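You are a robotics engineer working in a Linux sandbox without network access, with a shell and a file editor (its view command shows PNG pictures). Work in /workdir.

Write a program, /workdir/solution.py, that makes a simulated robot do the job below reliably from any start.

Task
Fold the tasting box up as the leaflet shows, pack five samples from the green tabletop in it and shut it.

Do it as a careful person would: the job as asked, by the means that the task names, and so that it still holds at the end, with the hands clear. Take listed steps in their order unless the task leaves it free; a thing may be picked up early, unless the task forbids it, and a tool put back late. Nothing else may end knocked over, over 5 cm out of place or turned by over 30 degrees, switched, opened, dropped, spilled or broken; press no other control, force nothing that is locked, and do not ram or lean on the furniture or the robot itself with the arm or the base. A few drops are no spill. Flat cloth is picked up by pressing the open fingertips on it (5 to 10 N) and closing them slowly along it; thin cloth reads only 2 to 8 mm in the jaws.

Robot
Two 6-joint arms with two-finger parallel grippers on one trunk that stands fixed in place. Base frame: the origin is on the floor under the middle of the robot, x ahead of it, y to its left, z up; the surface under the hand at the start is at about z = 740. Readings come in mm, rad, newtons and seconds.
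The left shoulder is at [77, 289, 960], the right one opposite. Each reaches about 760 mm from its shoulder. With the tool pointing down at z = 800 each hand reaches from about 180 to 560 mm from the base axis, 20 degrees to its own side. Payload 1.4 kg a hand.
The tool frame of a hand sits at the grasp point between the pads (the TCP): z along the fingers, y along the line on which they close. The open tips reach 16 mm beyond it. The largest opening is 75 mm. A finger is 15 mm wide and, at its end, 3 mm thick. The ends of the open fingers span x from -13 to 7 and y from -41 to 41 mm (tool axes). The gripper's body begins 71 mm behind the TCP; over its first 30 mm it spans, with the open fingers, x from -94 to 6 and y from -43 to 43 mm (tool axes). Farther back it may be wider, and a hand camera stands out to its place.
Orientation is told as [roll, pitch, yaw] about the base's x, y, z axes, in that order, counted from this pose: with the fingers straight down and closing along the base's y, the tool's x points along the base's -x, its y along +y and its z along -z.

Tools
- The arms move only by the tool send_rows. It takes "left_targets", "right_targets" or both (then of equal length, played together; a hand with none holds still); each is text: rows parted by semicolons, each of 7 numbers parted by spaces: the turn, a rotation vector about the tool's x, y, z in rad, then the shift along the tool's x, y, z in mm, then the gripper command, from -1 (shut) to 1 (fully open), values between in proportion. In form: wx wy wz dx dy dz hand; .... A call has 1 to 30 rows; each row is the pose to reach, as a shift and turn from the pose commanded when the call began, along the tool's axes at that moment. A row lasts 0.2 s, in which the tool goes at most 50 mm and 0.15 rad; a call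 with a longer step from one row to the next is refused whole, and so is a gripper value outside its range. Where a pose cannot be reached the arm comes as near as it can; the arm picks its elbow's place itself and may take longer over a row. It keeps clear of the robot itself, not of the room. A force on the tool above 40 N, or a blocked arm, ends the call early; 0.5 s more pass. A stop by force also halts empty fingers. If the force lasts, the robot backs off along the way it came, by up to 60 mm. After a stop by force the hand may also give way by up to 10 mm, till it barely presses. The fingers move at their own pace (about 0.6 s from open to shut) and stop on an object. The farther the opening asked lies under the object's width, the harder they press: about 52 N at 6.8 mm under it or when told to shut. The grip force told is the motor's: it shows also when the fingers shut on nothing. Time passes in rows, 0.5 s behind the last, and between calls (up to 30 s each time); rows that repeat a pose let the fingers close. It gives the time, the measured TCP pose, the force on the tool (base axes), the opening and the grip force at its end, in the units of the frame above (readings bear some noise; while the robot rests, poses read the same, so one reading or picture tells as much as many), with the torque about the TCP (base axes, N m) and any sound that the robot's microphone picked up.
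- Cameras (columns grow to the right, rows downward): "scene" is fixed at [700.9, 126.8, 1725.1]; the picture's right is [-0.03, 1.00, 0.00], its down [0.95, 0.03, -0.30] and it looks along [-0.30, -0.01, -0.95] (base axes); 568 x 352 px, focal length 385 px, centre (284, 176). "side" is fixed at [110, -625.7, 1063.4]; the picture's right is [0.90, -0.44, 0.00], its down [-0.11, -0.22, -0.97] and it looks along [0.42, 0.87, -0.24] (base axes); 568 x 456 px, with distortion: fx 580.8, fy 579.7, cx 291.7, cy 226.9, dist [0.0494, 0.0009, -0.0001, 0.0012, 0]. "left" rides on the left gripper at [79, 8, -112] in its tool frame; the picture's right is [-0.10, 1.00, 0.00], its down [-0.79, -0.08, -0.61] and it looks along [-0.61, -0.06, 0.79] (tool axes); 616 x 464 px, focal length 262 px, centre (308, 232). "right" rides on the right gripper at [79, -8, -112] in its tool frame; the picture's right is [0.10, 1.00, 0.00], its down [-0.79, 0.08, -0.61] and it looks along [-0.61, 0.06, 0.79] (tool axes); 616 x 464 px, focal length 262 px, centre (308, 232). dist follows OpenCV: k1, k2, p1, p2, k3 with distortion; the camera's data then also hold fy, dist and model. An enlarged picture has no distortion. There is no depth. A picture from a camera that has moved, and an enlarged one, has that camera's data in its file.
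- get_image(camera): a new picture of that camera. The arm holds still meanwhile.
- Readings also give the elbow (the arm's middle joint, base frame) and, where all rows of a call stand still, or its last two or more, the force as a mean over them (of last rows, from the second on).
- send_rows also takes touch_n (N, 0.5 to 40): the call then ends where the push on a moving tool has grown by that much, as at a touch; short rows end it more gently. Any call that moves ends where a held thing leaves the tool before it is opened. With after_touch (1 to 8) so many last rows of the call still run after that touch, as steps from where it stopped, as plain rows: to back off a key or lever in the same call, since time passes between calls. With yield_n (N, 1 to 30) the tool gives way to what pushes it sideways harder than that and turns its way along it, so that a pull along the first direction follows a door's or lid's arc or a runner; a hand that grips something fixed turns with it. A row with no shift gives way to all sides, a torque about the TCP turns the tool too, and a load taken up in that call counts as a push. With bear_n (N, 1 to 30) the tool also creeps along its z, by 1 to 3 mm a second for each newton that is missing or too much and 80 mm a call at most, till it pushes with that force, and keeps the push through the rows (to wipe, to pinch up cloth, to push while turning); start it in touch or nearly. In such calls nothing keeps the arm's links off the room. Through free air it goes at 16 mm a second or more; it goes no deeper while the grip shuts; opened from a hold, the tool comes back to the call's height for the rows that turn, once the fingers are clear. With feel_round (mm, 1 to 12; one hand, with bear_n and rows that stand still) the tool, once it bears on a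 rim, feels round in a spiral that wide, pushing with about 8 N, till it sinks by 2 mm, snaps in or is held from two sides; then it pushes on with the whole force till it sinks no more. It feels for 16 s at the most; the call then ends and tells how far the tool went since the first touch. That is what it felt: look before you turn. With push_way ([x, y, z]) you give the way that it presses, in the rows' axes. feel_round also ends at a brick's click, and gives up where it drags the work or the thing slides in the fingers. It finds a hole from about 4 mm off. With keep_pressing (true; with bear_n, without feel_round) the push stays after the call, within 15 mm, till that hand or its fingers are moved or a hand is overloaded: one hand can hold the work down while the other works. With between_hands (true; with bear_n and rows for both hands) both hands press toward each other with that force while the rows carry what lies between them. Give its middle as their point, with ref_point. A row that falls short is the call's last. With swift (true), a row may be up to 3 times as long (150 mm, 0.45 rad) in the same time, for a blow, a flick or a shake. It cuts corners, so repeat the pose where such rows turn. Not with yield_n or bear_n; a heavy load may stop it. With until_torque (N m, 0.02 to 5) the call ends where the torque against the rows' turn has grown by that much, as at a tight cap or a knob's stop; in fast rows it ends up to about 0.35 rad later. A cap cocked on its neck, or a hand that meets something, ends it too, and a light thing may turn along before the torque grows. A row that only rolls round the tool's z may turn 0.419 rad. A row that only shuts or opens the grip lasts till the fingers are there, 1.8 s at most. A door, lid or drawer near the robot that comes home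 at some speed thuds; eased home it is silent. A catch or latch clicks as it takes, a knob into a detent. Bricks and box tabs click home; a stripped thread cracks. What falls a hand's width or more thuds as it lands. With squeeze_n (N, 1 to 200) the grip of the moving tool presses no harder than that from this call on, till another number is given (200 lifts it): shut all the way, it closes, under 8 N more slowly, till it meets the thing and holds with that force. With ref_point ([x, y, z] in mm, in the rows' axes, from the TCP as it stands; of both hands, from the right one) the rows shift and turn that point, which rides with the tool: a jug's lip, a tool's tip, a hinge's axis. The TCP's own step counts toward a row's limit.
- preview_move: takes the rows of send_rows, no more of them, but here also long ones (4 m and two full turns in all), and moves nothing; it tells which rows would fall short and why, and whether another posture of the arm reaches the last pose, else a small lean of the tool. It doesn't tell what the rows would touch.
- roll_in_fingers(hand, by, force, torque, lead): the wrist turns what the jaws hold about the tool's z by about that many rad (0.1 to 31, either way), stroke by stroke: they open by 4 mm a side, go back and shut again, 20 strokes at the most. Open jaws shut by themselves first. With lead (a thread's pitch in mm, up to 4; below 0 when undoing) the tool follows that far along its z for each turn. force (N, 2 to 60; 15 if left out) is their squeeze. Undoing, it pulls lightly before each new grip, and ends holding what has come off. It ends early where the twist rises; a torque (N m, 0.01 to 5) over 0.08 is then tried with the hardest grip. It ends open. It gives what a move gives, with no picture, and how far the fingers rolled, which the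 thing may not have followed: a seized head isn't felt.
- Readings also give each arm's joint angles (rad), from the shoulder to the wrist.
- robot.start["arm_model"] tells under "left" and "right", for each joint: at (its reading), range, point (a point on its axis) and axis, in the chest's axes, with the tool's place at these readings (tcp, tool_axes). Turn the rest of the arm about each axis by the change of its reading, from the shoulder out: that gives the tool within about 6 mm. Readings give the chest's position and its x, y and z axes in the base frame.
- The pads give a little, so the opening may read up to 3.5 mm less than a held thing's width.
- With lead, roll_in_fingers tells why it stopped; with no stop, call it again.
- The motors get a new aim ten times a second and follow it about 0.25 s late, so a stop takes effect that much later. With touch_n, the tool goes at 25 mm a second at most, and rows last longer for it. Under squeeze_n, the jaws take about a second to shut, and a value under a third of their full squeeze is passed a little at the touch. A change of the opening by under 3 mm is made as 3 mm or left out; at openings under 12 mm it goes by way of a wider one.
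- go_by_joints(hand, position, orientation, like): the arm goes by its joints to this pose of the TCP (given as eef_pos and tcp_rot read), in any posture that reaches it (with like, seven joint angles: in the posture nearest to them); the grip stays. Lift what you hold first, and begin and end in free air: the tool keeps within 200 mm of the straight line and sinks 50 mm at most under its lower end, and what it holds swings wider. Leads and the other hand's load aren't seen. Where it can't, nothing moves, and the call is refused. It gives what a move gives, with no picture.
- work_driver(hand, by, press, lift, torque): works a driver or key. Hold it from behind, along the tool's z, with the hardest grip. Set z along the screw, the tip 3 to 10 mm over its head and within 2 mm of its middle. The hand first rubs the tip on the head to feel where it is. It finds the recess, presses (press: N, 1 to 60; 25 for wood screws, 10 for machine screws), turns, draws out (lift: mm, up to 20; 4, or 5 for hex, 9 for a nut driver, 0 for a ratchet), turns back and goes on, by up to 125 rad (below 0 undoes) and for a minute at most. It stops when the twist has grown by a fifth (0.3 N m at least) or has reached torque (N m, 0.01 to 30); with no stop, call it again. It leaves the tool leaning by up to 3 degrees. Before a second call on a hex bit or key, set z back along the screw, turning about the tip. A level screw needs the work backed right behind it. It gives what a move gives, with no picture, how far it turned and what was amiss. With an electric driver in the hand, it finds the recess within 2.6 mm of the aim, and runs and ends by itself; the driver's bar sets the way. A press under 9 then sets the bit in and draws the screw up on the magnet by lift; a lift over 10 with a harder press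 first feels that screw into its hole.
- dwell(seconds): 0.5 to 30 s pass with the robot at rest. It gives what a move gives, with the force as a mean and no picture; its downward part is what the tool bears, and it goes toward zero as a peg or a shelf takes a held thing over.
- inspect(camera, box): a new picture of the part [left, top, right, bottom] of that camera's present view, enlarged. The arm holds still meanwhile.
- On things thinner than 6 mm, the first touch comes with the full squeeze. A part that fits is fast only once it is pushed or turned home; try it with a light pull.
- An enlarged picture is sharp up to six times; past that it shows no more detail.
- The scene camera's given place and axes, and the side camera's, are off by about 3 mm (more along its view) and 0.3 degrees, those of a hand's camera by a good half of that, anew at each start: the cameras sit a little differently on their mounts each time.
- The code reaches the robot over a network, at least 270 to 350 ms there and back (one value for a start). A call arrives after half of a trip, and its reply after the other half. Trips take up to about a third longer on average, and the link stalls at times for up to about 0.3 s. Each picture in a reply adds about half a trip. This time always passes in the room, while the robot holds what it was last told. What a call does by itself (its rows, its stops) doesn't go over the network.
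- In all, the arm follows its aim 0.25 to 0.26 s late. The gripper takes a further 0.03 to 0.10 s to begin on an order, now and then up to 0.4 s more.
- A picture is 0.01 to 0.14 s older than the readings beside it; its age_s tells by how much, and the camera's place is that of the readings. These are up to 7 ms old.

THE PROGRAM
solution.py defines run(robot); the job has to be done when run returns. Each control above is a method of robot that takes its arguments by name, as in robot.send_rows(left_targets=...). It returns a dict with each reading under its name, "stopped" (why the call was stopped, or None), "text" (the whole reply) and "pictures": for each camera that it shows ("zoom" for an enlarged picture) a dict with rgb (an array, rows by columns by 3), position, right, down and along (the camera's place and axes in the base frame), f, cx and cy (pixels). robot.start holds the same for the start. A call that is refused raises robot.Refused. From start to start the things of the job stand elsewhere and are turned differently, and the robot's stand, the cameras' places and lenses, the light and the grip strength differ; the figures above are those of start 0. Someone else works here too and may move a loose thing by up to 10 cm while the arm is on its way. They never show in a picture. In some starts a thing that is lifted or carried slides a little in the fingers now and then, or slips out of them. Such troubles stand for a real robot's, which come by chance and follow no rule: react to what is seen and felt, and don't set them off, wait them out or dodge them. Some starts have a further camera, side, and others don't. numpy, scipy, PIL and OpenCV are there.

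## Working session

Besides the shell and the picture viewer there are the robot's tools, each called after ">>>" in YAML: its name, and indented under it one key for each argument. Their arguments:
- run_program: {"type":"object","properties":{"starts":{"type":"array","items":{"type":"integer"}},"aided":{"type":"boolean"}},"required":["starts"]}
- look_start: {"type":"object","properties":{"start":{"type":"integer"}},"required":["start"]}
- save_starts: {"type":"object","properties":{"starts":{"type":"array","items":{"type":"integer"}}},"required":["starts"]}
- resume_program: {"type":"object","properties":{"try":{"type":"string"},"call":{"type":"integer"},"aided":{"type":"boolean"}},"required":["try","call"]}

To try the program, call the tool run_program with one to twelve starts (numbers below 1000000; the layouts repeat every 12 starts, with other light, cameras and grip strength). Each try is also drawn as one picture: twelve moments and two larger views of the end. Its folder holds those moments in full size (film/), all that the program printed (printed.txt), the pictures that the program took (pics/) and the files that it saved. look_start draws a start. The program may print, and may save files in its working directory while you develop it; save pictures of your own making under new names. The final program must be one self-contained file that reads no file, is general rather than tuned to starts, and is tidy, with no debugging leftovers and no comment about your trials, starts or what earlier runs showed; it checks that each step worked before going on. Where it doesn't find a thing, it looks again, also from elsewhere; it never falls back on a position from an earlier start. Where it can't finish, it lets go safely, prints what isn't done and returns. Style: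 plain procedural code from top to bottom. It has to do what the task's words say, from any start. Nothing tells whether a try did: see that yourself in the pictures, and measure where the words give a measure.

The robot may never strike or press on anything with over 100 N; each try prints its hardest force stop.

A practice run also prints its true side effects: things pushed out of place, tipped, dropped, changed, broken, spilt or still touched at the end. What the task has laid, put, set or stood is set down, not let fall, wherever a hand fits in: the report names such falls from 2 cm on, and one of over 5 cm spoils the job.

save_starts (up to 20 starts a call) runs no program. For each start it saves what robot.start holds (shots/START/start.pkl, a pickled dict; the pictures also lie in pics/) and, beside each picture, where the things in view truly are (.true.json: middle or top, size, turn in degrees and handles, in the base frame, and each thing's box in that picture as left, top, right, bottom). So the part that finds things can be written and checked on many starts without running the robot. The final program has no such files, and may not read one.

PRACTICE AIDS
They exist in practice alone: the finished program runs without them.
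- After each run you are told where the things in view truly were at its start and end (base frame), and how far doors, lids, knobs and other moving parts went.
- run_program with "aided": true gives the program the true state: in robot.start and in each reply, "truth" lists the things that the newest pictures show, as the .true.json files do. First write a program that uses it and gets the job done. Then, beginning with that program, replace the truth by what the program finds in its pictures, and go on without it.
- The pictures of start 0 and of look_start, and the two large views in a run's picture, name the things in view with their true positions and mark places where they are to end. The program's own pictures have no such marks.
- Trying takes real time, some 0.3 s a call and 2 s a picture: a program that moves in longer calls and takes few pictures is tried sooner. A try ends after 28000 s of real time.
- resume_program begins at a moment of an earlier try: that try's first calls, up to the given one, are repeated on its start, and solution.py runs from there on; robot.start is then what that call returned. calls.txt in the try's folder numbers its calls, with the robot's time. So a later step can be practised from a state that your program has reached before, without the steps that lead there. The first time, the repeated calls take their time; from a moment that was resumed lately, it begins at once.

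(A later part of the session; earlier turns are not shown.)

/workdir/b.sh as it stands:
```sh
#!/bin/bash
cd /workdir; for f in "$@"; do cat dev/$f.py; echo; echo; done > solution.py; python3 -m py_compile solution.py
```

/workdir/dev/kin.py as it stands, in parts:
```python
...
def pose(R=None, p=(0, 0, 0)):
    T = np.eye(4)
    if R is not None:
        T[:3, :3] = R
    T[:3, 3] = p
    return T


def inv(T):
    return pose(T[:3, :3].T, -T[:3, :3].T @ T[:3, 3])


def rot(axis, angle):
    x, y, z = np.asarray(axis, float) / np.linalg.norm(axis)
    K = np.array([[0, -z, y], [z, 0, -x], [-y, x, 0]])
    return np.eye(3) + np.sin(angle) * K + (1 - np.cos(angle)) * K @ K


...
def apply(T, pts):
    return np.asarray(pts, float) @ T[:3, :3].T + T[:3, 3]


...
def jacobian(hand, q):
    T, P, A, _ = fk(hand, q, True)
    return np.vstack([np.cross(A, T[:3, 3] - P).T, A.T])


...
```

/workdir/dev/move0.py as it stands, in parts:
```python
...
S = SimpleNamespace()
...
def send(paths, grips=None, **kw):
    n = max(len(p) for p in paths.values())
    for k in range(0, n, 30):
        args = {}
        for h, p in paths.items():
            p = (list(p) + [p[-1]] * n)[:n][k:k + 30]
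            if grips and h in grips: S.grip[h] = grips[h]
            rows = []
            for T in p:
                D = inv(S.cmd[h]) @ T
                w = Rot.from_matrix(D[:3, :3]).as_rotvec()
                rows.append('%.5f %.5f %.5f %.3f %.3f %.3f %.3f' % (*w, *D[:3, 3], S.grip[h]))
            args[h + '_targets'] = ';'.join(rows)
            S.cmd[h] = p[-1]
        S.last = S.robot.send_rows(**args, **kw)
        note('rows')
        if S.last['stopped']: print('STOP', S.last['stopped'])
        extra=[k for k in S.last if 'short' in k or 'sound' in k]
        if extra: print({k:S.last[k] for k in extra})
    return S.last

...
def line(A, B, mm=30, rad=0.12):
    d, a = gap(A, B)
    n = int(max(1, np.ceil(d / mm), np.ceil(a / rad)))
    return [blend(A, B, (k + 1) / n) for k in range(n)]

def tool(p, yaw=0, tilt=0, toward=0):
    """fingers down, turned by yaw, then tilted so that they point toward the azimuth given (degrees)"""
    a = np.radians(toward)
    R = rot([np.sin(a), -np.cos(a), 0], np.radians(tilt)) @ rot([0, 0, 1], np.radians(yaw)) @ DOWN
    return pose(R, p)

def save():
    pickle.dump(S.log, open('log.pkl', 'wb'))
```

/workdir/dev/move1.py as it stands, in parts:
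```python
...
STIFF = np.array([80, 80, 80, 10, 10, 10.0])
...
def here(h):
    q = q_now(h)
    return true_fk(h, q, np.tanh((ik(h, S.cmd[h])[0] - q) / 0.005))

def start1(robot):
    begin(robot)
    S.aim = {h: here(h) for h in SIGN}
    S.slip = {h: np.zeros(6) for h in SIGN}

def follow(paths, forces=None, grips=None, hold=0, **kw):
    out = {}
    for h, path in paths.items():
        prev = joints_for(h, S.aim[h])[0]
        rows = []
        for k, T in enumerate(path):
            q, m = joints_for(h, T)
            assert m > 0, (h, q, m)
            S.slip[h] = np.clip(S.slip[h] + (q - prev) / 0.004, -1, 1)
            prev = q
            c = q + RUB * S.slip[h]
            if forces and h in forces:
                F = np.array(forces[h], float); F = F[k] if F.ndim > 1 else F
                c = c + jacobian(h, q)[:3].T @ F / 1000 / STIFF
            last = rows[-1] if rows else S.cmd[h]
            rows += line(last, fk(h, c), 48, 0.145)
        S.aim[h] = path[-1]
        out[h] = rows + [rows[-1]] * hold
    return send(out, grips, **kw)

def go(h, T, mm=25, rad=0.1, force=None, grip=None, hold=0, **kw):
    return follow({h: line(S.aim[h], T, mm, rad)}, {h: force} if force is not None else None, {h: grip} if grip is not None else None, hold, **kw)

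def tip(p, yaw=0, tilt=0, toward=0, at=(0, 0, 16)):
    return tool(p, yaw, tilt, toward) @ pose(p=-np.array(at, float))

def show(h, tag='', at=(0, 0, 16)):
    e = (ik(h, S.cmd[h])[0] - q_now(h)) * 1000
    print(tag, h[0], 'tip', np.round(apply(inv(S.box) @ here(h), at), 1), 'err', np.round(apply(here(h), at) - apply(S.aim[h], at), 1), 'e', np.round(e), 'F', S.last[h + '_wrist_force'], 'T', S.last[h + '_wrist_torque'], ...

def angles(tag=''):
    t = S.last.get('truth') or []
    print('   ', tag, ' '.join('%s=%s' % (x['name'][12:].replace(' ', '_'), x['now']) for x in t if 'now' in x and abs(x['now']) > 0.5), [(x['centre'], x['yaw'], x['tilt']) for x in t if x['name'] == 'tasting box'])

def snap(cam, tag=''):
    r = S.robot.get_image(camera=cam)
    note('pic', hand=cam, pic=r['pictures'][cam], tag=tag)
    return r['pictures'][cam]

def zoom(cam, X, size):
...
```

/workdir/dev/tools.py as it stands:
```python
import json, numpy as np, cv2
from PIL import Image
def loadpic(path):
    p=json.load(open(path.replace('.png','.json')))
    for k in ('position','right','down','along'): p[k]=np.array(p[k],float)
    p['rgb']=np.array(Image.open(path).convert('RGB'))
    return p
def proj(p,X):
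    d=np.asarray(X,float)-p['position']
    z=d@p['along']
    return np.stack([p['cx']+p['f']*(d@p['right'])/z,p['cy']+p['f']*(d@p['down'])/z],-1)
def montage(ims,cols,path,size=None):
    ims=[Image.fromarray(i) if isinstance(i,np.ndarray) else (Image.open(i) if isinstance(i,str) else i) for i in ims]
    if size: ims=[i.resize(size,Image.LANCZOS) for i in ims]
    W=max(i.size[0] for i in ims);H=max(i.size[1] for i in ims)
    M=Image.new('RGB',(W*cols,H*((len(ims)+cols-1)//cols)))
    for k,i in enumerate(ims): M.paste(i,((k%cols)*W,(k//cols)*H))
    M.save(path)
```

>>> run_program:
  starts: [0]
  aided: true

```text
start 0: the program ran to its end; ended at 110 s after 43 calls; force stops 0; side effects: tasting box is still touched; picture: runs/007_start0/film.png
truly, at the start (base frame, mm): tasting box middle [419.0, 137.0, 741.0], turned 5.0 degrees; sample middle [547.0, -97.0, 751.0], turned -93.0 degrees; tasting box inside top [418.0, 139.0, 743.0], turned 5.0 degrees; sample middle [363.0, -113.0, 751.0], turned -84.0 degrees; sample middle [502.0, -109.0, 751.0], turned -87.0 degrees; sample middle [447.0, -107.0, 751.0], turned -86.0 degrees; sample middle [621.0, -152.0, 751.0], turned -75.0 degrees; tasting box left side middle [297.0, 127.0, 741.0], turned to -0.0 degrees (shut 90.0, open 0.0); tasting box left front ear middle [306.0, 24.0, 741.0], turned to -0.0 degrees (shut 90.0, open 0.0); tasting box left back ear middle [288.0, 228.0, 741.0], turned to 0.0 degrees (shut 90.0, open 0.0); tasting box front wall middle [427.0, 35.0, 741.0], turned to -0.0 degrees (shut 90.0, open 0.0); tasting box wall top middle [430.0, 6.0, 741.0], turned to 0.0 degrees (shut 90.0, open 0.0); tasting box back wall middle [410.0, 239.0, 741.0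], turned to 0.0 degrees (shut 90.0, open 0.0); tasting box inner wall middle [432.0, -22.0, 741.0], turned to 0.0 degrees (shut 90.0, open 0.0); tasting box left lid wing middle [291.0, 329.0, 741.0], turned to 0.0 degrees (shut 90.0, open 0.0); tasting box right side middle [540.0, 147.0, 741.0], turned to -0.0 degrees (shut 90.0, open 0.0)
truly, at the end (base frame, mm): tasting box middle [420.0, 138.0, 741.0], turned 5.0 degrees; sample middle [547.0, -97.0, 751.0], turned -93.0 degrees; tasting box inside top [420.0, 140.0, 743.0], turned 5.0 degrees; sample middle [363.0, -113.0, 751.0], turned -84.0 degrees; sample middle [502.0, -109.0, 751.0], turned -87.0 degrees; sample middle [447.0, -107.0, 751.0], turned -86.0 degrees; sample middle [621.0, -152.0, 751.0], turned -75.0 degrees; tasting box front wall middle [429.0, 36.0, 742.0], turned to 0.1 degrees (shut 90.0, open 0.0); tasting box wall top middle [431.0, 7.0, 742.0], turned to -0.0 degrees (shut 90.0, open 0.0); tasting box inner wall middle [433.0, -21.0, 742.0], turned to -0.0 degrees (shut 90.0, open 0.0); tasting box left back ear middle [290.0, 229.0, 742.0], turned to -0.0 degrees (shut 90.0, open 0.0); tasting box left side middle [298.0, 128.0, 742.0], turned to 0.7 degrees (shut 90.0, open 0.0); tasting box left front ear middle [307.0, 26.0, 742.0], turned to 0.0 degrees (shut 90.0, open 0.0); tasting box right front ear middle [550.0, 46.0, 742.0], turned to 0.0 degrees (shut 90.0, open 0.0); tasting box right side middle [542.0, 148.0, 741.0], turned to 0.0 degrees (shut 90.0, open 0.0); tasting box back wall middle [412.0, 240.0, 741.0], turned to 0.0 degrees (shut 90.0, open 0.0)
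truly, parts that move: tasting box left side turns from 90 (shut) to 0 (open) degrees: -0 at the start, -0 to 0.8 on the way, 0.7 at the end; tasting box left front ear turns from 90 (shut) to 0 (open) degrees: -0 at the start, -0 to -0 on the way, 0 at the end; tasting box left back ear turns from 90 (shut) to 0 (open) degrees: 0 at the start, 0 to 0 on the way, -0 at the end; tasting box front wall turns from 90 (shut) to 0 (open) degrees: -0 at the start, -0 to 0.1 on the way, 0.1 at the end; tasting box wall top turns from 90 (shut) to 0 (open) degrees: 0 at the start, 0 to 0 on the way, -0 at the end; tasting box back wall turns from 90 (shut) to 0 (open) degrees: 0 at the start, 0 to 0 on the way, 0 at the end; tasting box inner wall turns from 90 (shut) to 0 (open) degrees: 0 at the start, 0 to 0 on the way, -0 at the end; tasting box left lid wing turns from 90 (shut) to 0 (open) degrees: 0 at the start, 0 to 0 on the way, 0 at the end
137.0, 741.0], 5.0, 0)]
z-5 l tip [-146.4   62.8   44. ] err [-9.4 12.  49. ] e [ 242.  402.  178. -720.  393.  145.] F [-0.5, -1.5, -4.0] T [-0.08, -0.12, 0.07] w 0.0
     left_side=0.8 [([420.0, 137.0, 741.0], 5.0, 0)]
z0 l tip [-146.5   65.3   47.7] err [-9.7 14.5 47.7] e [ 249.  388.  183. -717.  395.  153.] F [-1.7, -0.4, -4.7] T [-0.03, -0.1, 0.08] w 0.0
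     left_side=0.8 [([420.0, 137.0, 741.0], 5.0, 0)]
z5 l tip [-144.4   65.2   52.5] err [-7.6 14.6 47.5] e [ 256.  371.  197. -711.  396.  160.] F [-1.5, -1.1, -4.8] T [-0.03, -0.11, 0.05] w 0.0
     left_side=0.8 [([420.0, 137.0, 741.0], 5.0, 0)]
a15 l tip [-142.2   63.9   53.3] err [-8.9 13.2 48.3] e [ 245.  388.  192. -741.  391.  142.] F [-4.1, 1.0, 1.5] T [0.12, 0.0, 0.05] w 0.0
     left_side=0.8 [([420.0, 138.0, 741.0], 5.0, 0)]
a30 l tip [-134.6   62.5   58.8] err [-3.7 12.2 44.1] e [ 256.  316.  226. -699.  393.  155.] F [-1.5, -0.4, -4.5] T [-0.05, -0.13, 0.06] w 0.0
     left_side=0.8 [([420.0, 138.0, 741.0], 5.0, 0)]
a45 l tip [-117.2   47.9   71.2] err [ 9.9 -1.2 47.9] e [ 249.  193.  280. -640.  372.  141.] F [-3.4, 2.2, 0.2] T [-0.02, -0.12, 0.11] w 0.0
     left_side=0.8 [([420.0, 138.0, 741.0], 5.0, 0)]
back l tip [-151.9   60.4   61.2] err [-2.8 10.2 51.2] e [ 281.  331.  250. -692.  412.  218.] F [4.7, -3.3, -2.2] T [-0.1, 0.01, -0.13] w 0.0
     left_side=0.7 [([420.0, 138.0, 741.0], 5.0, 0)]
a60 l tip [-107.8   48.    74.7] err [12.2 -1.  44.3] e [ 247.  145.  305. -636.  368.  135.] F [-5.6, 3.5, -0.2] T [-0.05, -0.08, 0.07] w 0.0
     left_side=0.7 [([420.0, 138.0, 741.0], 5.0, 0)]
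    back left_side=0.7 [([420.0, 138.0, 741.0], 5.0, 0)]
a90 l tip [-92.1  51.2  74.8] err [ 9.3  2.  36.8] e [ 225.   92.  328. -662.  352.  110.] F [-7.0, 3.4, 1.1] T [0.07, 0.02, 0.07] w 0.0
     left_side=0.7 [([420.0, 138.0, 741.0], 5.0, 0)]
    back left_side=0.7 [([420.0, 138.0, 741.0], 5.0, 0)]
    10 s left_side=0.7 [([420.0, 138.0, 741.0], 5.0, 0)]
a120 l tip [-80.1  57.8  58.9] err [ 1.1  7.9 23.5] e [ 197.   86.  316. -679.  324.   85.] F [-4.8, 4.1, 2.6] T [0.14, 0.04, 0.1] w 0.0
     left_side=0.7 [([420.0, 138.0, 741.0], 5.0, 0)]
    back left_side=0.7 [([420.0, 138.0, 741.0], 5.0, 0)]
a150 l tip [-69.5  57.5  40.3] err [-4.1  7.1 17. ] e [ 171.   95.  290. -677.  310.   59.] F [-4.4, 2.2, 1.8] T [0.1, 0.01, 0.09] w 0.0
     left_side=0.7 [([420.0, 138.0, 741.0], 5.0, 0)]
    back left_side=0.7 [([420.0, 138.0, 741.0], 5.0, 0)]
    10 s left_side=0.7 [([420.0, 138.0, 741.0], 5.0, 0)]
```

View /tmp/tops.png

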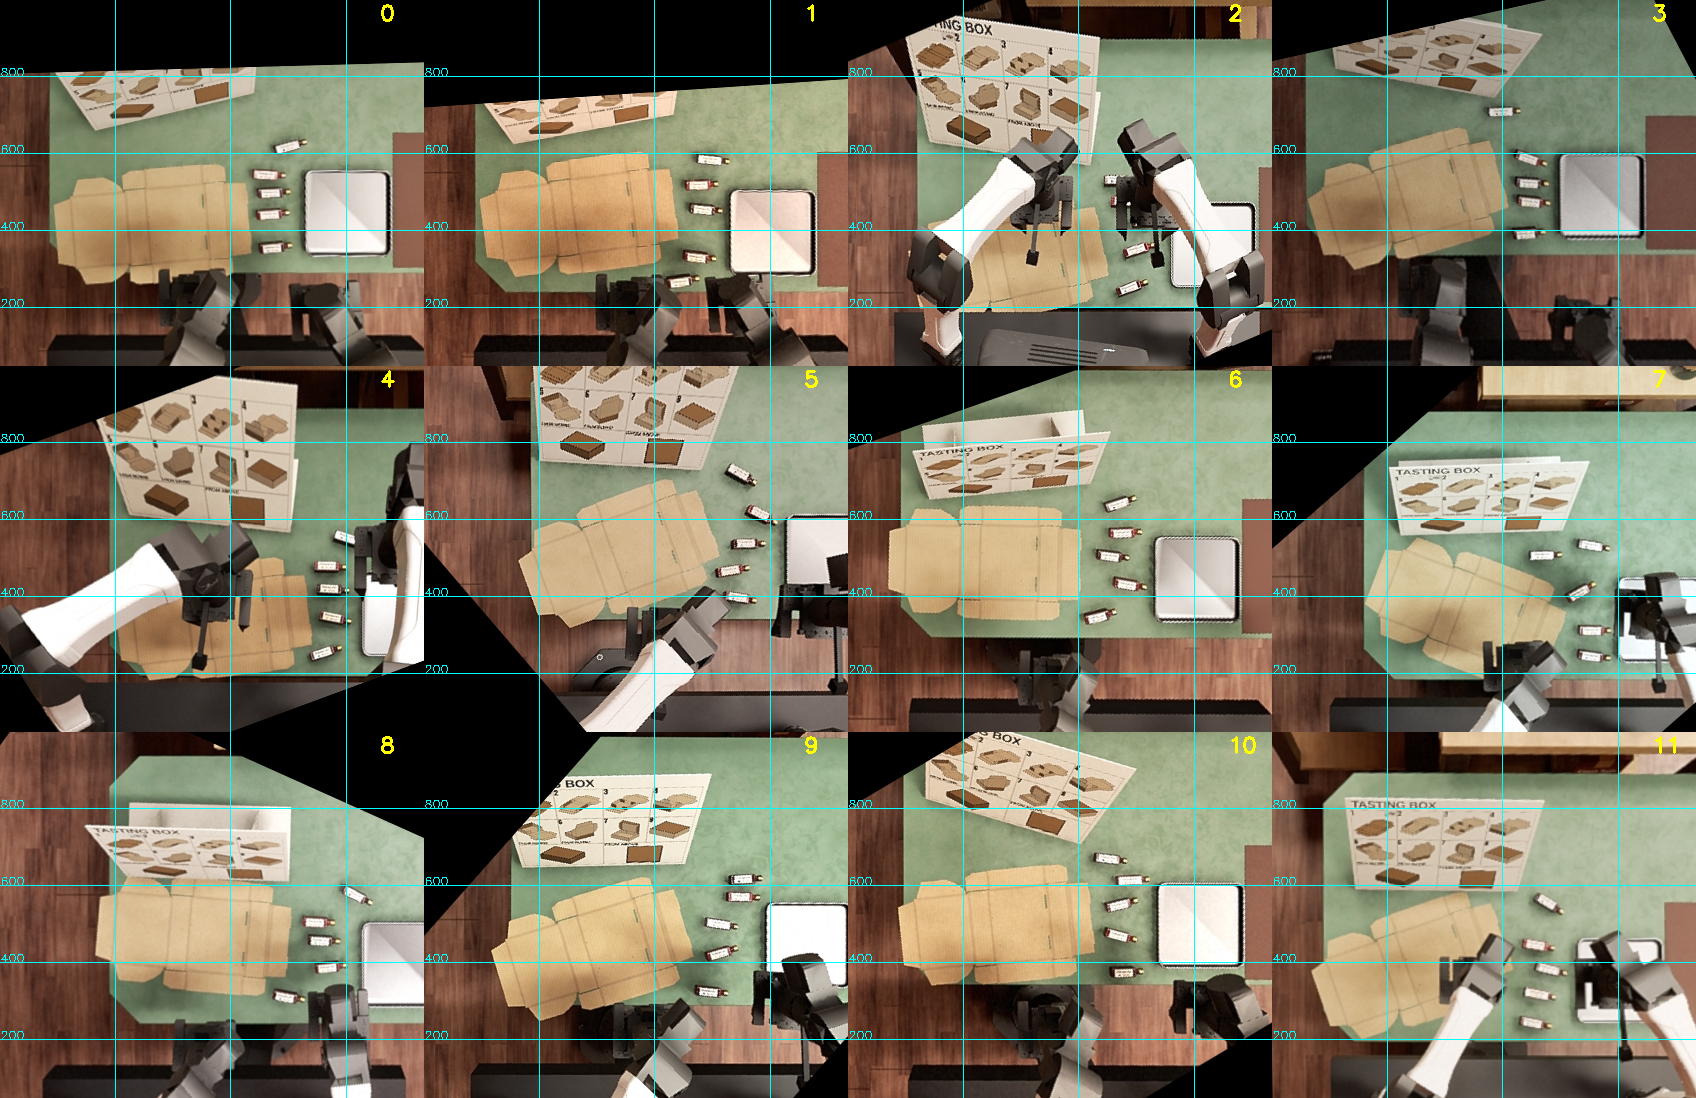

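```bash
cd /workdir; head -26 runs/007_start0/printed.txt | cut -c1-330
```

```text
 r tip [-16.  -56.2  -1.9] err [-5.4 -6.7 -1.9] e [  1. 157.  64. 154.  -4.  -2.] F [-1.6, -1.8, 25.5] T [0.0, -0.03, -0.02] w 0.0
 l tip [-150.7   49.7   -2.1] err [-0.7 -0.3 -1.1] e [ -7.  10.  -9. -15. -12.  -6.] F [-3.2, 2.8, 3.2] T [0.08, -0.01, 0.05] w 0.0
f3 l tip [-145.4   46.3   -0.7] err [ 3.9 -3.4  0.3] e [ -8.   8. -13. -41.  20. -15.] F [-3.7, 1.6, 1.9] T [0.01, 0.02, 0.07] w 0.0
f6 l tip [-144.9   46.6   -0.6] err [ 4.4 -3.   0.4] e [-12.   4. -24. -77.  53. -26.] F [-5.8, -0.6, 1.1] T [0.03, 0.03, 0.05] w 0.0
f9 l tip [-144.3   47.    -0.8] err [ 4.9 -2.6  0.2] e [ -16.   -1.  -33. -114.   87.  -38.] F [-9.9, 2.7, 1.0] T [-0.04, 0.13, 0.05] w 0.0
z2 l tip [-112.5   26.5   21.9] err [ 37.8 -20.4  19.9] e [ -8. -12.  -9. -16.  17. -15.] F [-1.1, -1.6, -2.3] T [0.0, 0.12, 0.01] w 0.0
     left_side=0.8 [([420.0, 137.0, 741.0], 5.0, 0)]
z5 l tip [-110.1   26.5   24.1] err [ 40.  -20.2  19.1] e [ -4. -19.  -9.  -3.  16.  -7.] F [-1.1, -0.5, -4.3] T [-0.09, 0.08, 0.06] w 0.0
     left_side=0.8 [([420.0, 137.0, 741.0], 5.0, 0)]
z8 l tip [-109.    24.2   27.4] err [ 40.9 -22.4  19.4] e [ -6. -19. -12.  11.  15.  -9.] F [-0.8, 0.1, -5.6] T [-0.14, 0.0, 0.03] w 0.0
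     left_side=0.8 [([420.0, 137.0, 741.0], 5.0, 0)]
z12 l tip [-108.2   24.5   31.5] err [ 40.9 -22.1  19.5] e [ -7. -20. -11.   9.  14.  -9.] F [-1.1, -0.2, -5.2] T [-0.17, 0.0, 0.01] w 0.0
     left_side=0.8 [([420.0, 137.0, 741.0], 5.0, 0)]
z18 l tip [-105.7   25.4   37.8] err [ 41.5 -21.1  19.8] e [ -5. -21. -11.  10.  12.  -8.] F [-1.3, -1.0, -5.4] T [-0.16, -0.05, 0.08] w 0.0
     left_side=0.8 [([420.0, 137.0, 741.0], 5.0, 0)]
     left_side=0.8 [([420.0, 137.0, 741.0], 5.0, 0)]
under l tip [-153.4   64.1   36.2] err [-16.5  12.8  48.2] e [ 218.  467.  131. -748.  387.  128.] F [-4.4, 2.3, 2.7] T [0.07, -0.06, 0.09] w 0.0
     left_side=0.8 [([420.0, 137.0, 741.0], 5.0, 0)]
z-5 l tip [-146.4   62.8   44. ] err [-9.4 12.  49. ] e [ 242.  402.  178. -720.  393.  145.] F [-0.5, -1.5, -4.0] T [-0.08, -0.12, 0.07] w 0.0
     left_side=0.8 [([420.0, 137.0, 741.0], 5.0, 0)]
z0 l tip [-146.5   65.3   47.7] err [-9.7 14.5 47.7] e [ 249.  388.  183. -717.  395.  153.] F [-1.7, -0.4, -4.7] T [-0.03, -0.1, 0.08] w 0.0
     left_side=0.8 [([420.0, 137.0, 741.0], 5.0, 0)]
z5 l tip [-144.4   65.2   52.5] err [-7.6 14.6 47.5] e [ 256.  371.  197. -711.  396.  160.] F [-1.5, -1.1, -4.8] T [-0.03, -0.11, 0.05] w 0.0
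     left_side=0.8 [([420.0, 137.0, 741.0], 5.0, 0)]
a15 l tip [-142.2   63.9   53.3] err [-8.9 13.2 48.3] e [ 245.  388.  192. -741.  391.  142.] F [-4.1, 1.0, 1.5] T [0.12, 0.0, 0.05] w 0.0
     left_side=0.8 [([420.0, 138.0, 741.0], 5.0, 0)]
```

```bash
cd /workdir; python3 - <<'E'
import pickle
L=pickle.load(open('runs/007_start0/log.pkl','rb'))
base=set(L[1]['r'].keys())
for i,e in enumerate(L):
    x={k:v for k,v in e['r'].items() if k not in base and 'mean' not in k}
    if x: print(i,x)
print(L[16]['r']['text'][-600:])
E
python3 - <<'E'
import sys,glob;sys.path.insert(0,'/workdir/dev')
from tools import *
montage(sorted(glob.glob('/workdir/runs/007_start0/pics/*zoom.png'))[:2],2,'/tmp/a.png')
E
```

```text
0 {"left joints allow a turn about the tool's z of": [1.92, -2.443]}
3 {"left joints allow a turn about the tool's z of": [0.0, -0.873]}
4 {"left joints allow a turn about the tool's z of": [0.175, -0.349]}
5 {"left joints allow a turn about the tool's z of": [0.349, -0.524]}
6 {"left joints allow a turn about the tool's z of": [0.698, -0.698]}
7 {"left joints allow a turn about the tool's z of": [1.047, -0.873]}
8 {"left joints allow a turn about the tool's z of": [1.396, -1.047]}
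9 {"left joints allow a turn about the tool's z of": [1.396, -1.047]}
10 {"left joints allow a turn about the tool's z of": [1.396, -1.047]}
11 {"left joints allow a turn about the tool's z of": [1.222, -1.047]}
12 {"left joints allow a turn about the tool's z of": [1.222, -1.047]}
13 {"left joints allow a turn about the tool's z of": [1.222, -1.222]}
14 {"left joints allow a turn about the tool's z of": [1.222, -2.967]}
15 {"left joints allow a turn about the tool's z of": [0.175, -2.793]}
16 {'left hand out of reach, approached as far as the arm can': "row 1 (row 1: the arm would meet the robot's body; short by 9.0 mm and 0.035 rad)", "left joints allow a turn about the tool's z of": [0.0, -2.793]}
17 {"left joints allow a turn about the tool's z of": [0.349, -1.396]}
18 {"left joints allow a turn about the tool's z of": [0.349, -2.967]}
19 {"left joints allow a turn about the tool's z of": [0.524, -2.967]}
20 {"left joints allow a turn about the tool's z of": [0.524, -2.967]}
21 {"left joints allow a turn about the tool's z of": [0.524, -2.967]}
22 {"left joints allow a turn about the tool's z of": [0.873, -2.967]}
23 {"left joints allow a turn about the tool's z of": [1.222, -2.967]}
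24 {"left joints allow a turn about the tool's z of": [0.698, -2.967]}
25 {"left joints allow a turn about the tool's z of": [1.222, -3.142]}
26 {"left joints allow a turn about the tool's z of": [0.698, -3.142]}
27 {"left joints allow a turn about the tool's z of": [0.873, -2.967]}
28 {"left joints allow a turn about the tool's z of": [1.222, -3.142], 'the left forearm leant on something, up to 5 N': ''}
29 {"left joints allow a turn about the tool's z of": [0.873, -3.142]}
30 {"left joints allow a turn about the tool's z of": [0.873, -2.967]}
31 {"left joints allow a turn about the tool's z of": [1.047, -3.142], 'the left forearm leant on something, up to 10 N': ''}
32 {"left joints allow a turn about the tool's z of": [0.873, -3.142]}
33 {"left joints allow a turn about the tool's z of": [0.873, -2.967]}
34 {"left joints allow a turn about the tool's z of": [1.047, -3.142], 'the left forearm leant on something, up to 8 N': ''}
35 {"left joints allow a turn about the tool's z of": [0.873, -3.142]}
36 {"left joints allow a turn about the tool's z of": [0.873, -2.967]}
pproached as far as the arm can: row 1 (row 1: the arm would meet the robot's body; short by 9.0 mm and 0.035 rad)
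right_eef_pos: [403.0, 73.2, 753.4]
right_tcp_rot: [-0.047, -0.517, 1.089]
right_wrist_force: [-2.6, -1.8, 26.3]
right_wrist_torque: [-0.05, -0.15, -0.07]
right_gripper_width: 0.0
right_grasp_force: 39.7
right_joint angles: [0.819, 0.867, 0.0, 1.564, 0.199, 1.484, -0.236]
right_elbow: [211.0, -137.9, 1131.2]
left joints allow a turn about the tool's z of: [0.0, -2.793]
chest position: [-0.3, -0.1, 959.8]
chest axes: [[1.0, 0.0, 0.0004], [0.0, 1.0, 0.0001], [-0.0004, -0.0001, 1.0]]
```

View /tmp/a.png

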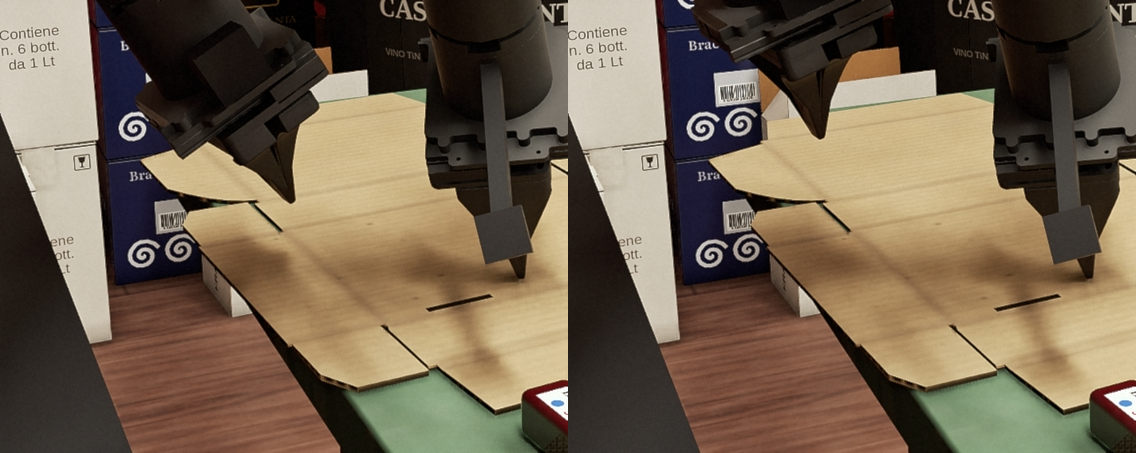

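```bash
cd /workdir
python3 - <<'E'
import re
s=open('/workdir/dev/move0.py').read()
s=s.replace("extra=[k for k in S.last if 'short' in k or 'sound' in k]","extra=[k for k in S.last if k not in S.robot.start and 'mean' not in k and 'allow' not in k]")
s=s.replace("if extra: print({k:S.last[k] for k in extra})","if extra: print({k:S.last[k] for k in extra})\n        if any('out of reach' in k for k in extra): raise RuntimeError('reach')")
open('/workdir/dev/move0.py','w').write(s)
s=open('/workdir/dev/move1.py').read()
s=s.replace("""                c = c + jacobian(h, q)[:3].T @ F / 1000 / STIFF""","""                F = np.r_[F, np.zeros(6 - len(F))]
                c = c + jacobian(h, q).T @ F / 1000 / STIFF""")
s+='''
def wrench(T, *pairs):
    """forces (base axes) at tool points -> force and torque (N mm) about the TCP"""
    return sum(np.r_[F, np.cross(T[:3, :3] @ np.array(p, float), F)] for F, p in pairs)
'''
open('/workdir/dev/move1.py','w').write(s)
E
cat > dev/exp_a.py <<'E'
def run(robot):
    start1(robot)
    B = S.box = pose(rot([0, 0, 1], np.radians(4.85)), [418.6, 137, 740])
    h = 'left'
    try:
        IN, OUT = np.array([0, -37.5, 16]), np.array([0, 37.5, 16])
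        def P(u, z, t, w=75): return B @ tip([u, 30, z], -90, t, 0, at=(0, -w / 2, 16))
        def rep(tag):
            w = S.last['left_gripper_width']
            show(h, tag, (0, -w / 2, 16)); print('      out', np.round(apply(inv(B) @ here(h), (0, w / 2, 16)), 1), S.last['left_grasp_force'], end=''); angles()
        follow({'left': line(S.aim['left'], P(78, 50, -2)), 'right': line(S.aim['right'], tool([300, -250, 950]))}, hold=3)
        go(h, P(78, 10, -2), 10, hold=2); rep('above')
        T = P(78, 3, -2)
        go(h, T, 3, force=wrench(T, ([0, 0, -3], IN), ([0, 0, -3], OUT)), hold=2); rep('touch')
        go(h, T, 3, force=wrench(T, ([0, 0, -15], IN), ([0, 0, -3], OUT)), hold=2); rep('press')
        T = P(78, 3, -2, 70)
        go(h, T, 3, force=wrench(T, ([0, 0, -15], IN), ([0, 0, -3], OUT)), hold=6, grip=-1, squeeze_n=7); rep('squeeze')
        snap('left')
        for t in (0, 3, 6, 10, 15, 20, 25, 30):
            w = S.last['left_gripper_width']
            T = P(78, 3, t, w)
            go(h, T, 3, 0.02, force=wrench(T, ([0, 0, -15], (0, -w / 2, 16))), hold=2); rep('t%d' % t)
        snap('left'); zoom('side', apply(B, [120, 0, 30]), 300)
        go(h, S.aim[h], hold=3, grip=1, force=wrench(T, ([0, 0, -10], IN))); rep('open')
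        go(h, pose(p=[0, 0, 80]) @ S.aim[h], 10); rep('up')
        zoom('side', apply(B, [120, 0, 30]), 300)
    finally:
        save()
E
./b.sh kin move0 move1 exp_a; python3 dev/dry.py 0 | tail -1
```

```text
time 32.35 calls 19
```

>>> run_program:
  starts: [0]
  aided: true

```text
start 0: the program ran to its end; ended at 35 s after 19 calls; force stops 0; side effects: none; picture: runs/008_start0/film.png
truly, at the start (base frame, mm): tasting box middle [419.0, 137.0, 741.0], turned 5.0 degrees; sample middle [547.0, -97.0, 751.0], turned -93.0 degrees; tasting box inside top [418.0, 139.0, 743.0], turned 5.0 degrees; sample middle [363.0, -113.0, 751.0], turned -84.0 degrees; sample middle [502.0, -109.0, 751.0], turned -87.0 degrees; sample middle [447.0, -107.0, 751.0], turned -86.0 degrees; sample middle [621.0, -152.0, 751.0], turned -75.0 degrees; tasting box left side middle [297.0, 127.0, 741.0], turned to -0.0 degrees (shut 90.0, open 0.0); tasting box left front ear middle [306.0, 24.0, 741.0], turned to -0.0 degrees (shut 90.0, open 0.0); tasting box left back ear middle [288.0, 228.0, 741.0], turned to 0.0 degrees (shut 90.0, open 0.0); tasting box front wall middle [427.0, 35.0, 741.0], turned to -0.0 degrees (shut 90.0, open 0.0); tasting box wall top middle [430.0, 6.0, 741.0], turned to 0.0 degrees (shut 90.0, open 0.0); tasting box back wall middle [410.0, 239.0, 741.0], turned to 0.0 degrees (shut 90.0, open 0.0); tasting box inner wall middle [432.0, -22.0, 741.0], turned to 0.0 degrees (shut 90.0, open 0.0); tasting box left lid wing middle [291.0, 329.0, 741.0], turned to 0.0 degrees (shut 90.0, open 0.0); tasting box right side middle [540.0, 147.0, 741.0], turned to -0.0 degrees (shut 90.0, open 0.0)
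truly, at the end (base frame, mm): tasting box middle [408.0, 135.0, 742.0], turned 5.0 degrees; sample middle [547.0, -97.0, 751.0], turned -93.0 degrees; tasting box inside top [407.0, 137.0, 743.0], turned 5.0 degrees; sample middle [363.0, -113.0, 751.0], turned -84.0 degrees; sample middle [502.0, -109.0, 751.0], turned -87.0 degrees; sample middle [447.0, -107.0, 751.0], turned -86.0 degrees; sample middle [621.0, -152.0, 751.0], turned -75.0 degrees; tasting box right side middle [529.0, 146.0, 742.0], turned to 0.4 degrees (shut 90.0, open 0.0); tasting box right back ear middle [520.0, 247.0, 742.0], turned to 0.3 degrees (shut 90.0, open 0.0); tasting box back wall middle [399.0, 237.0, 742.0], turned to -0.0 degrees (shut 90.0, open 0.0); tasting box right front ear middle [538.0, 44.0, 742.0], turned to 0.0 degrees (shut 90.0, open 0.0); tasting box front wall middle [416.0, 34.0, 742.0], turned to 0.1 degrees (shut 90.0, open 0.0); tasting box right lid wing middle [501.0, 347.0, 742.0], turned to 0.1 degrees (shut 90.0, open 0.0); tasting box wall top middle [419.0, 5.0, 742.0], turned to -0.1 degrees (shut 90.0, open 0.0); tasting box lid middle [390.0, 334.0, 742.0], turned to -0.0 degrees (shut 90.0, open 0.0); tasting box left side middle [286.0, 125.0, 742.0], turned to 0.0 degrees (shut 90.0, open 0.0)
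truly, parts that move: tasting box left side turns from 90 (shut) to 0 (open) degrees: -0 at the start, -0 to -0 on the way, 0 at the end; tasting box left front ear turns from 90 (shut) to 0 (open) degrees: -0 at the start, -0 to -0 on the way, -0 at the end; tasting box left back ear turns from 90 (shut) to 0 (open) degrees: 0 at the start, 0 to 0 on the way, 0 at the end; tasting box front wall turns from 90 (shut) to 0 (open) degrees: -0 at the start, -0 to 0.3 on the way, 0.1 at the end; tasting box wall top turns from 90 (shut) to 0 (open) degrees: 0 at the start, -0.1 to 0 on the way, -0.1 at the end; tasting box back wall turns from 90 (shut) to 0 (open) degrees: 0 at the start, 0 to 0.1 on the way, -0 at the end; tasting box inner wall turns from 90 (shut) to 0 (open) degrees: 0 at the start, 0 to 0 on the way, -0 at the end; tasting box left lid wing turns from 90 (shut) to 0 (open) degrees: 0 at the start, 0 to 0 on the way, 0 at the end
, 742.0], 5.0, 0)]
press l tip [74.6 28.9 -0.8] err [-3.5 -1.4 -3.8] e [ -6. 118.  47. -91. -44. -10.] F [-5.6, 1.3, 19.7] T [-0.14, -0.5, -0.1] w 74.5
      out [149.   28.5  -4. ] 0.1      [([419.0, 137.0, 741.0], 5.0, 0)]
squeeze l tip [76.5 29.1  0.1] err [ 0.  -0.9 -2.9] e [ -3.  76.  46. -81. -45.  -4.] F [6.9, -3.1, 14.4] T [0.08, 0.69, 0.05] w 72.8
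      out [149.3  28.8  -2. ] 6.0     right_side=0.7 [([419.0, 137.0, 741.0], 5.0, 0)]
t0 l tip [76.5 29.3  0.7] err [-1.6 -0.8 -2.3] e [  2.  54.  47. -84. -20.  12.] F [8.7, -2.3, 12.6] T [-0.03, 0.72, -0.08] w 72.5
      out [1.49e+02 2.90e+01 1.00e-01] 5.5     right_side=2.4 [([419.0, 137.0, 741.0], 5.0, 0)]
t3 l tip [76.  28.7  0.9] err [-1.8 -1.5 -2.1] e [  3.  52.  55. -71. -22.  17.] F [8.6, -3.5, 12.6] T [-0.03, 0.77, -0.1] w 72.5
      out [148.5  28.4   3.8] 4.9     right_side=6.5 [([419.0, 137.0, 741.0], 5.0, 0)]
t6 l tip [79.9 28.5  1.1] err [-4.8 -2.  -2.6] e [  2.  60.  40. -47. -23.  11.] F [4.9, -2.2, 12.2] T [-0.01, 0.48, -0.03] w 58.8
      out [138.4  28.7   6.3] 0.0      [([419.0, 137.0, 741.0], 5.0, 0)]
t10 l tip [83.9 29.6  1.4] err [-9.2 -1.2 -4.3] e [  2.  58.  41. -27. -30.   8.] F [4.8, -2.5, 12.6] T [0.01, 0.32, 0.0] w 27.8
      out [111.5  29.8   5.4] 0.0      [([423.0, 137.0, 741.0], 5.0, 0)]
t15 l tip [86.9 28.8  1.7] err [-4.3 -1.6 -4.9] e [  4.  54.  48.  32. -50.  24.] F [5.2, -1.8, 10.2] T [-0.03, 0.1, -0.05] w 0.2
      out [87.1 28.8  1.8] 0.0      [([427.0, 137.0, 741.0], 5.0, 0)]
t20 l tip [85.2 29.4  1.4] err [ 7.1  0.  -1.6] e [ 14.  52.  59. 104. -75.  44.] F [7.5, -1.1, 9.9] T [-0.01, 0.08, -0.18] w 0.0
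      out [85.2 29.4  1.4] 0.0      [([427.0, 137.0, 741.0], 5.0, 0)]
t25 l tip [84.8 28.9  1.5] err [ 6.9 -0.5 -1.5] e [ 14.  53.  52. 141. -80.  51.] F [7.1, -0.2, 8.9] T [0.02, -0.02, -0.12] w 0.0
      out [84.8 28.9  1.5] 0.0      [([427.0, 137.0, 741.0], 5.0, 0)]
t30 l tip [84.5 28.8  1.5] err [ 6.6 -0.6 -1.5] e [ 15.  50.  58. 156. -85.  52.] F [7.1, 0.3, 9.4] T [0.0, -0.02, -0.15] w 0.0
      out [84.5 28.8  1.5] 0.1      [([427.0, 137.0, 741.0], 5.0, 0)]
open l tip [71.6 25.7  2.4] err [25.8 -2.1 17.8] e [ 13.  51.  39. 138. -79.  43.] F [3.8, 1.1, 7.7] T [-0.01, -0.01, -0.12] w 73.8
      out [131.2  27.7  45.8] 0.1      [([416.0, 134.0, 741.0], 5.0, 0)]
up l tip [50.1 32.5 65. ] err [4.1 2.9 0.7] e [  2. -23. -17.  25. -14.   2.] F [-1.1, 0.1, -2.9] T [-0.01, -0.09, 0.03] w 74.5
      out [113.8  32.9 103.6] 0.0      [([408.0, 135.0, 742.0], 5.0, 0)]
```

```bash
cd /workdir; cat > dev/exp_a.py <<'E'
def run(robot):
    start1(robot)
    B = S.box = pose(rot([0, 0, 1], np.radians(4.85)), [418.6, 137, 740])
    h = 'left'
    try:
        IN, OUT = np.array([0, -37.5, 16]), np.array([0, 37.5, 16])
        def P(u, z, t, w=75): return B @ tip([u, 30, z], -90, t, 0, at=(0, -w / 2, 16))
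        def rep(tag):
            w = S.last['left_gripper_width']
            show(h, tag, (0, -w / 2, 16)); print('      out', np.round(apply(inv(B) @ here(h), (0, w / 2, 16)), 1), S.last['left_grasp_force'], end=''); angles()
        follow({'left': line(S.aim['left'], P(80, 50, -2)), 'right': line(S.aim['right'], tool([300, -250, 950]))}, hold=3)
        go(h, P(80, 10, -2), 10, hold=2)
        T = P(80, 3, -2)
        go(h, T, 3, force=wrench(T, ([0, 0, -3], IN), ([0, 0, -3], OUT)), hold=2)
        T = P(80, 0, -2, 72)
        go(h, T, 3, force=wrench(T, ([0, 0, -20], IN), ([0, 0, -8], OUT)), hold=6, grip=-1, squeeze_n=15); rep('squeeze')
        for t in (8, 16, 24):
            w = S.last['left_gripper_width']
            T = P(78, 0, t, w)
            go(h, T, 3, 0.04, force=wrench(T, ([0, 0, -22], (0, -w / 2, 16))), hold=0); rep('t%d' % t)
        snap('left'); zoom('side', apply(B, [120, 0, 30]), 300)
        w = S.last['left_gripper_width']
        T = P(93, 0, 10, 6)
        go(h, T, 5, 0.04, force=wrench(T, ([0, 0, -4], (0, 0, 16))), hold=5); rep('clamp')
        T = P(95, 3, 0, 6)
        go(h, T, 5, 0.04, hold=3); rep('upright')
        snap('left'); zoom('side', apply(B, [120, 0, 30]), 300)
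        go(h, T, hold=6, grip=0.5); rep('open')
        go(h, pose(p=[0, 0, 80]) @ S.aim[h], 10); rep('up')
        S.last = robot.dwell(seconds=10); angles('10 s')
        zoom('side', apply(B, [120, 0, 30]), 300)
    finally:
        save()
E
./b.sh kin move0 move1 exp_a; python3 dev/dry.py 0 | tail -1
```

```text
time 26.349999999999998 calls 17
```

>>> run_program:
  starts: [0]
  aided: true

```text
start 0: the program ran to its end; ended at 41 s after 17 calls; force stops 0; side effects: none; picture: runs/009_start0/film.png
truly, at the start (base frame, mm): tasting box middle [419.0, 137.0, 741.0], turned 5.0 degrees; sample middle [547.0, -97.0, 751.0], turned -93.0 degrees; tasting box inside top [418.0, 139.0, 743.0], turned 5.0 degrees; sample middle [363.0, -113.0, 751.0], turned -84.0 degrees; sample middle [502.0, -109.0, 751.0], turned -87.0 degrees; sample middle [447.0, -107.0, 751.0], turned -86.0 degrees; sample middle [621.0, -152.0, 751.0], turned -75.0 degrees; tasting box left side middle [297.0, 127.0, 741.0], turned to -0.0 degrees (shut 90.0, open 0.0); tasting box left front ear middle [306.0, 24.0, 741.0], turned to -0.0 degrees (shut 90.0, open 0.0); tasting box left back ear middle [288.0, 228.0, 741.0], turned to 0.0 degrees (shut 90.0, open 0.0); tasting box front wall middle [427.0, 35.0, 741.0], turned to -0.0 degrees (shut 90.0, open 0.0); tasting box wall top middle [430.0, 6.0, 741.0], turned to 0.0 degrees (shut 90.0, open 0.0); tasting box back wall middle [410.0, 239.0, 741.0], turned to 0.0 degrees (shut 90.0, open 0.0); tasting box inner wall middle [432.0, -22.0, 741.0], turned to 0.0 degrees (shut 90.0, open 0.0); tasting box left lid wing middle [291.0, 329.0, 741.0], turned to 0.0 degrees (shut 90.0, open 0.0);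 tasting box right side middle [540.0, 147.0, 741.0], turned to -0.0 degrees (shut 90.0, open 0.0)
truly, at the end (base frame, mm): tasting box middle [422.0, 137.0, 741.0], turned 5.0 degrees; sample middle [547.0, -97.0, 751.0], turned -93.0 degrees; tasting box inside top [421.0, 138.0, 743.0], turned 5.0 degrees; sample middle [363.0, -113.0, 751.0], turned -84.0 degrees; sample middle [502.0, -109.0, 751.0], turned -87.0 degrees; sample middle [447.0, -107.0, 751.0], turned -86.0 degrees; sample middle [621.0, -152.0, 751.0], turned -75.0 degrees; tasting box right side middle [543.0, 147.0, 744.0], turned to 6.3 degrees (shut 90.0, open 0.0); tasting box right back ear middle [534.0, 248.0, 744.0], turned to 0.1 degrees (shut 90.0, open 0.0); tasting box back wall middle [413.0, 238.0, 742.0], turned to 0.0 degrees (shut 90.0, open 0.0); tasting box right front ear middle [552.0, 45.0, 744.0], turned to 0.0 degrees (shut 90.0, open 0.0); tasting box front wall middle [430.0, 35.0, 742.0], turned to 0.1 degrees (shut 90.0, open 0.0); tasting box right lid wing middle [515.0, 348.0, 742.0], turned to 0.0 degrees (shut 90.0, open 0.0); tasting box wall top middle [433.0, 6.0, 742.0], turned to -0.0 degrees (shut 90.0, open 0.0); tasting box lid middle [404.0, 335.0, 742.0], turned to -0.0 degrees (shut 90.0, open 0.0); tasting box inner wall middle [435.0, -22.0, 742.0], turned to -0.0 degrees (shut 90.0, open 0.0)
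truly, parts that move: tasting box left side turns from 90 (shut) to 0 (open) degrees: -0 at the start, -0 to -0 on the way, -0 at the end; tasting box left front ear turns from 90 (shut) to 0 (open) degrees: -0 at the start, -0 to -0 on the way, -0 at the end; tasting box left back ear turns from 90 (shut) to 0 (open) degrees: 0 at the start, 0 to 0 on the way, 0 at the end; tasting box front wall turns from 90 (shut) to 0 (open) degrees: -0 at the start, -0 to 0.2 on the way, 0.1 at the end; tasting box wall top turns from 90 (shut) to 0 (open) degrees: 0 at the start, 0 to 0 on the way, -0 at the end; tasting box back wall turns from 90 (shut) to 0 (open) degrees: 0 at the start, 0 to 0.2 on the way, 0 at the end; tasting box inner wall turns from 90 (shut) to 0 (open) degrees: 0 at the start, 0 to 0 on the way, -0 at the end; tasting box left lid wing turns from 90 (shut) to 0 (open) degrees: 0 at the start, 0 to 0 on the way, 0 at the end
squeeze l tip [80.5 31.  -2.2] err [-2.5  0.8 -2.1] e [  -2.  147.   88. -132.  -82.   -5.] F [-2.7, 1.2, 26.8] T [-0.14, 0.22, -0.04] w 66.2
      out [146.6  30.8  -5.2] 12.1      [([417.0, 137.0, 741.0], 5.0, 0)]
t8 l tip [80.2 30.3  0.1] err [1.6 0.4 0. ] e [  7. 100.  66. -35. -61.  32.] F [6.1, -0.9, 18.8] T [-0.05, 0.92, -0.16] w 65.2
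      out [144.7  30.1   9.3] 13.8     right_side=14.4 [([417.0, 137.0, 741.0], 5.0, 0)]
t16 l tip [79.  30.6 -0.2] err [ 0.6  0.6 -0.3] e [ 10.  98.  74.  25. -74.  50.] F [4.2, -0.1, 19.3] T [-0.04, 0.83, -0.13] w 64.5
      out [141.1  30.2  17.2] 9.0     right_side=24.5 [([417.0, 137.0, 741.0], 5.0, 0)]
t24 l tip [87.7 30.1  0.1] err [-1.5 -0.  -4.9] e [   6.   93.   63.  112. -101.   49.] F [3.7, -0.1, 16.8] T [-0.01, 0.27, -0.13] w 40.0
      out [124.2  30.2  16.3] 0.1     right_side=6.7 [([416.0, 137.0, 741.0], 5.0, 0)]
clamp l tip [95.2 30.3  1.7] err [-0.8  0.2  1.2] e [ -4.  44.  -3.  10. -38. -11.] F [-8.2, 3.5, 5.0] T [0.01, -0.13, 0.11] w 0.0
      out [95.2 30.3  1.7] 29.4     right_side=6.7 [([420.0, 136.0, 741.0], 5.0, 0)]
upright l tip [97.7 28.1  4.8] err [-0.1 -1.9  1.8] e [ -5.  27. -21.  11.  -8.  -5.] F [-10.5, 3.9, 1.2] T [0.03, -0.13, 0.05] w 0.0
      out [97.7 28.1  4.8] 29.6     right_side=6.7 [([420.0, 136.0, 741.0], 5.0, 0)]
open l tip [69.7 28.4  4.6] err [ 0.1 -1.6  1.6] e [ -5.  26. -20.  10.  -8.  -5.] F [-6.8, 2.2, 1.2] T [0.03, -0.09, 0.04] w 56.5
      out [126.2  28.1   4.9] 0.0     right_side=6.3 [([422.0, 137.0, 741.0], 5.0, 0)]
up l tip [70.2 28.2 77.4] err [ 0.6 -1.8 -5.6] e [ -5. -29. -20.  22.  -8.  -5.] F [-0.7, -0.7, -3.0] T [0.02, -0.08, 0.04] w 56.5
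      out [126.7  27.8  77.4] 0.1     right_side=6.3 [([422.0, 137.0, 741.0], 5.0, 0)]
    10 s right_side=6.3 [([422.0, 137.0, 741.0], 5.0, 0)]
```

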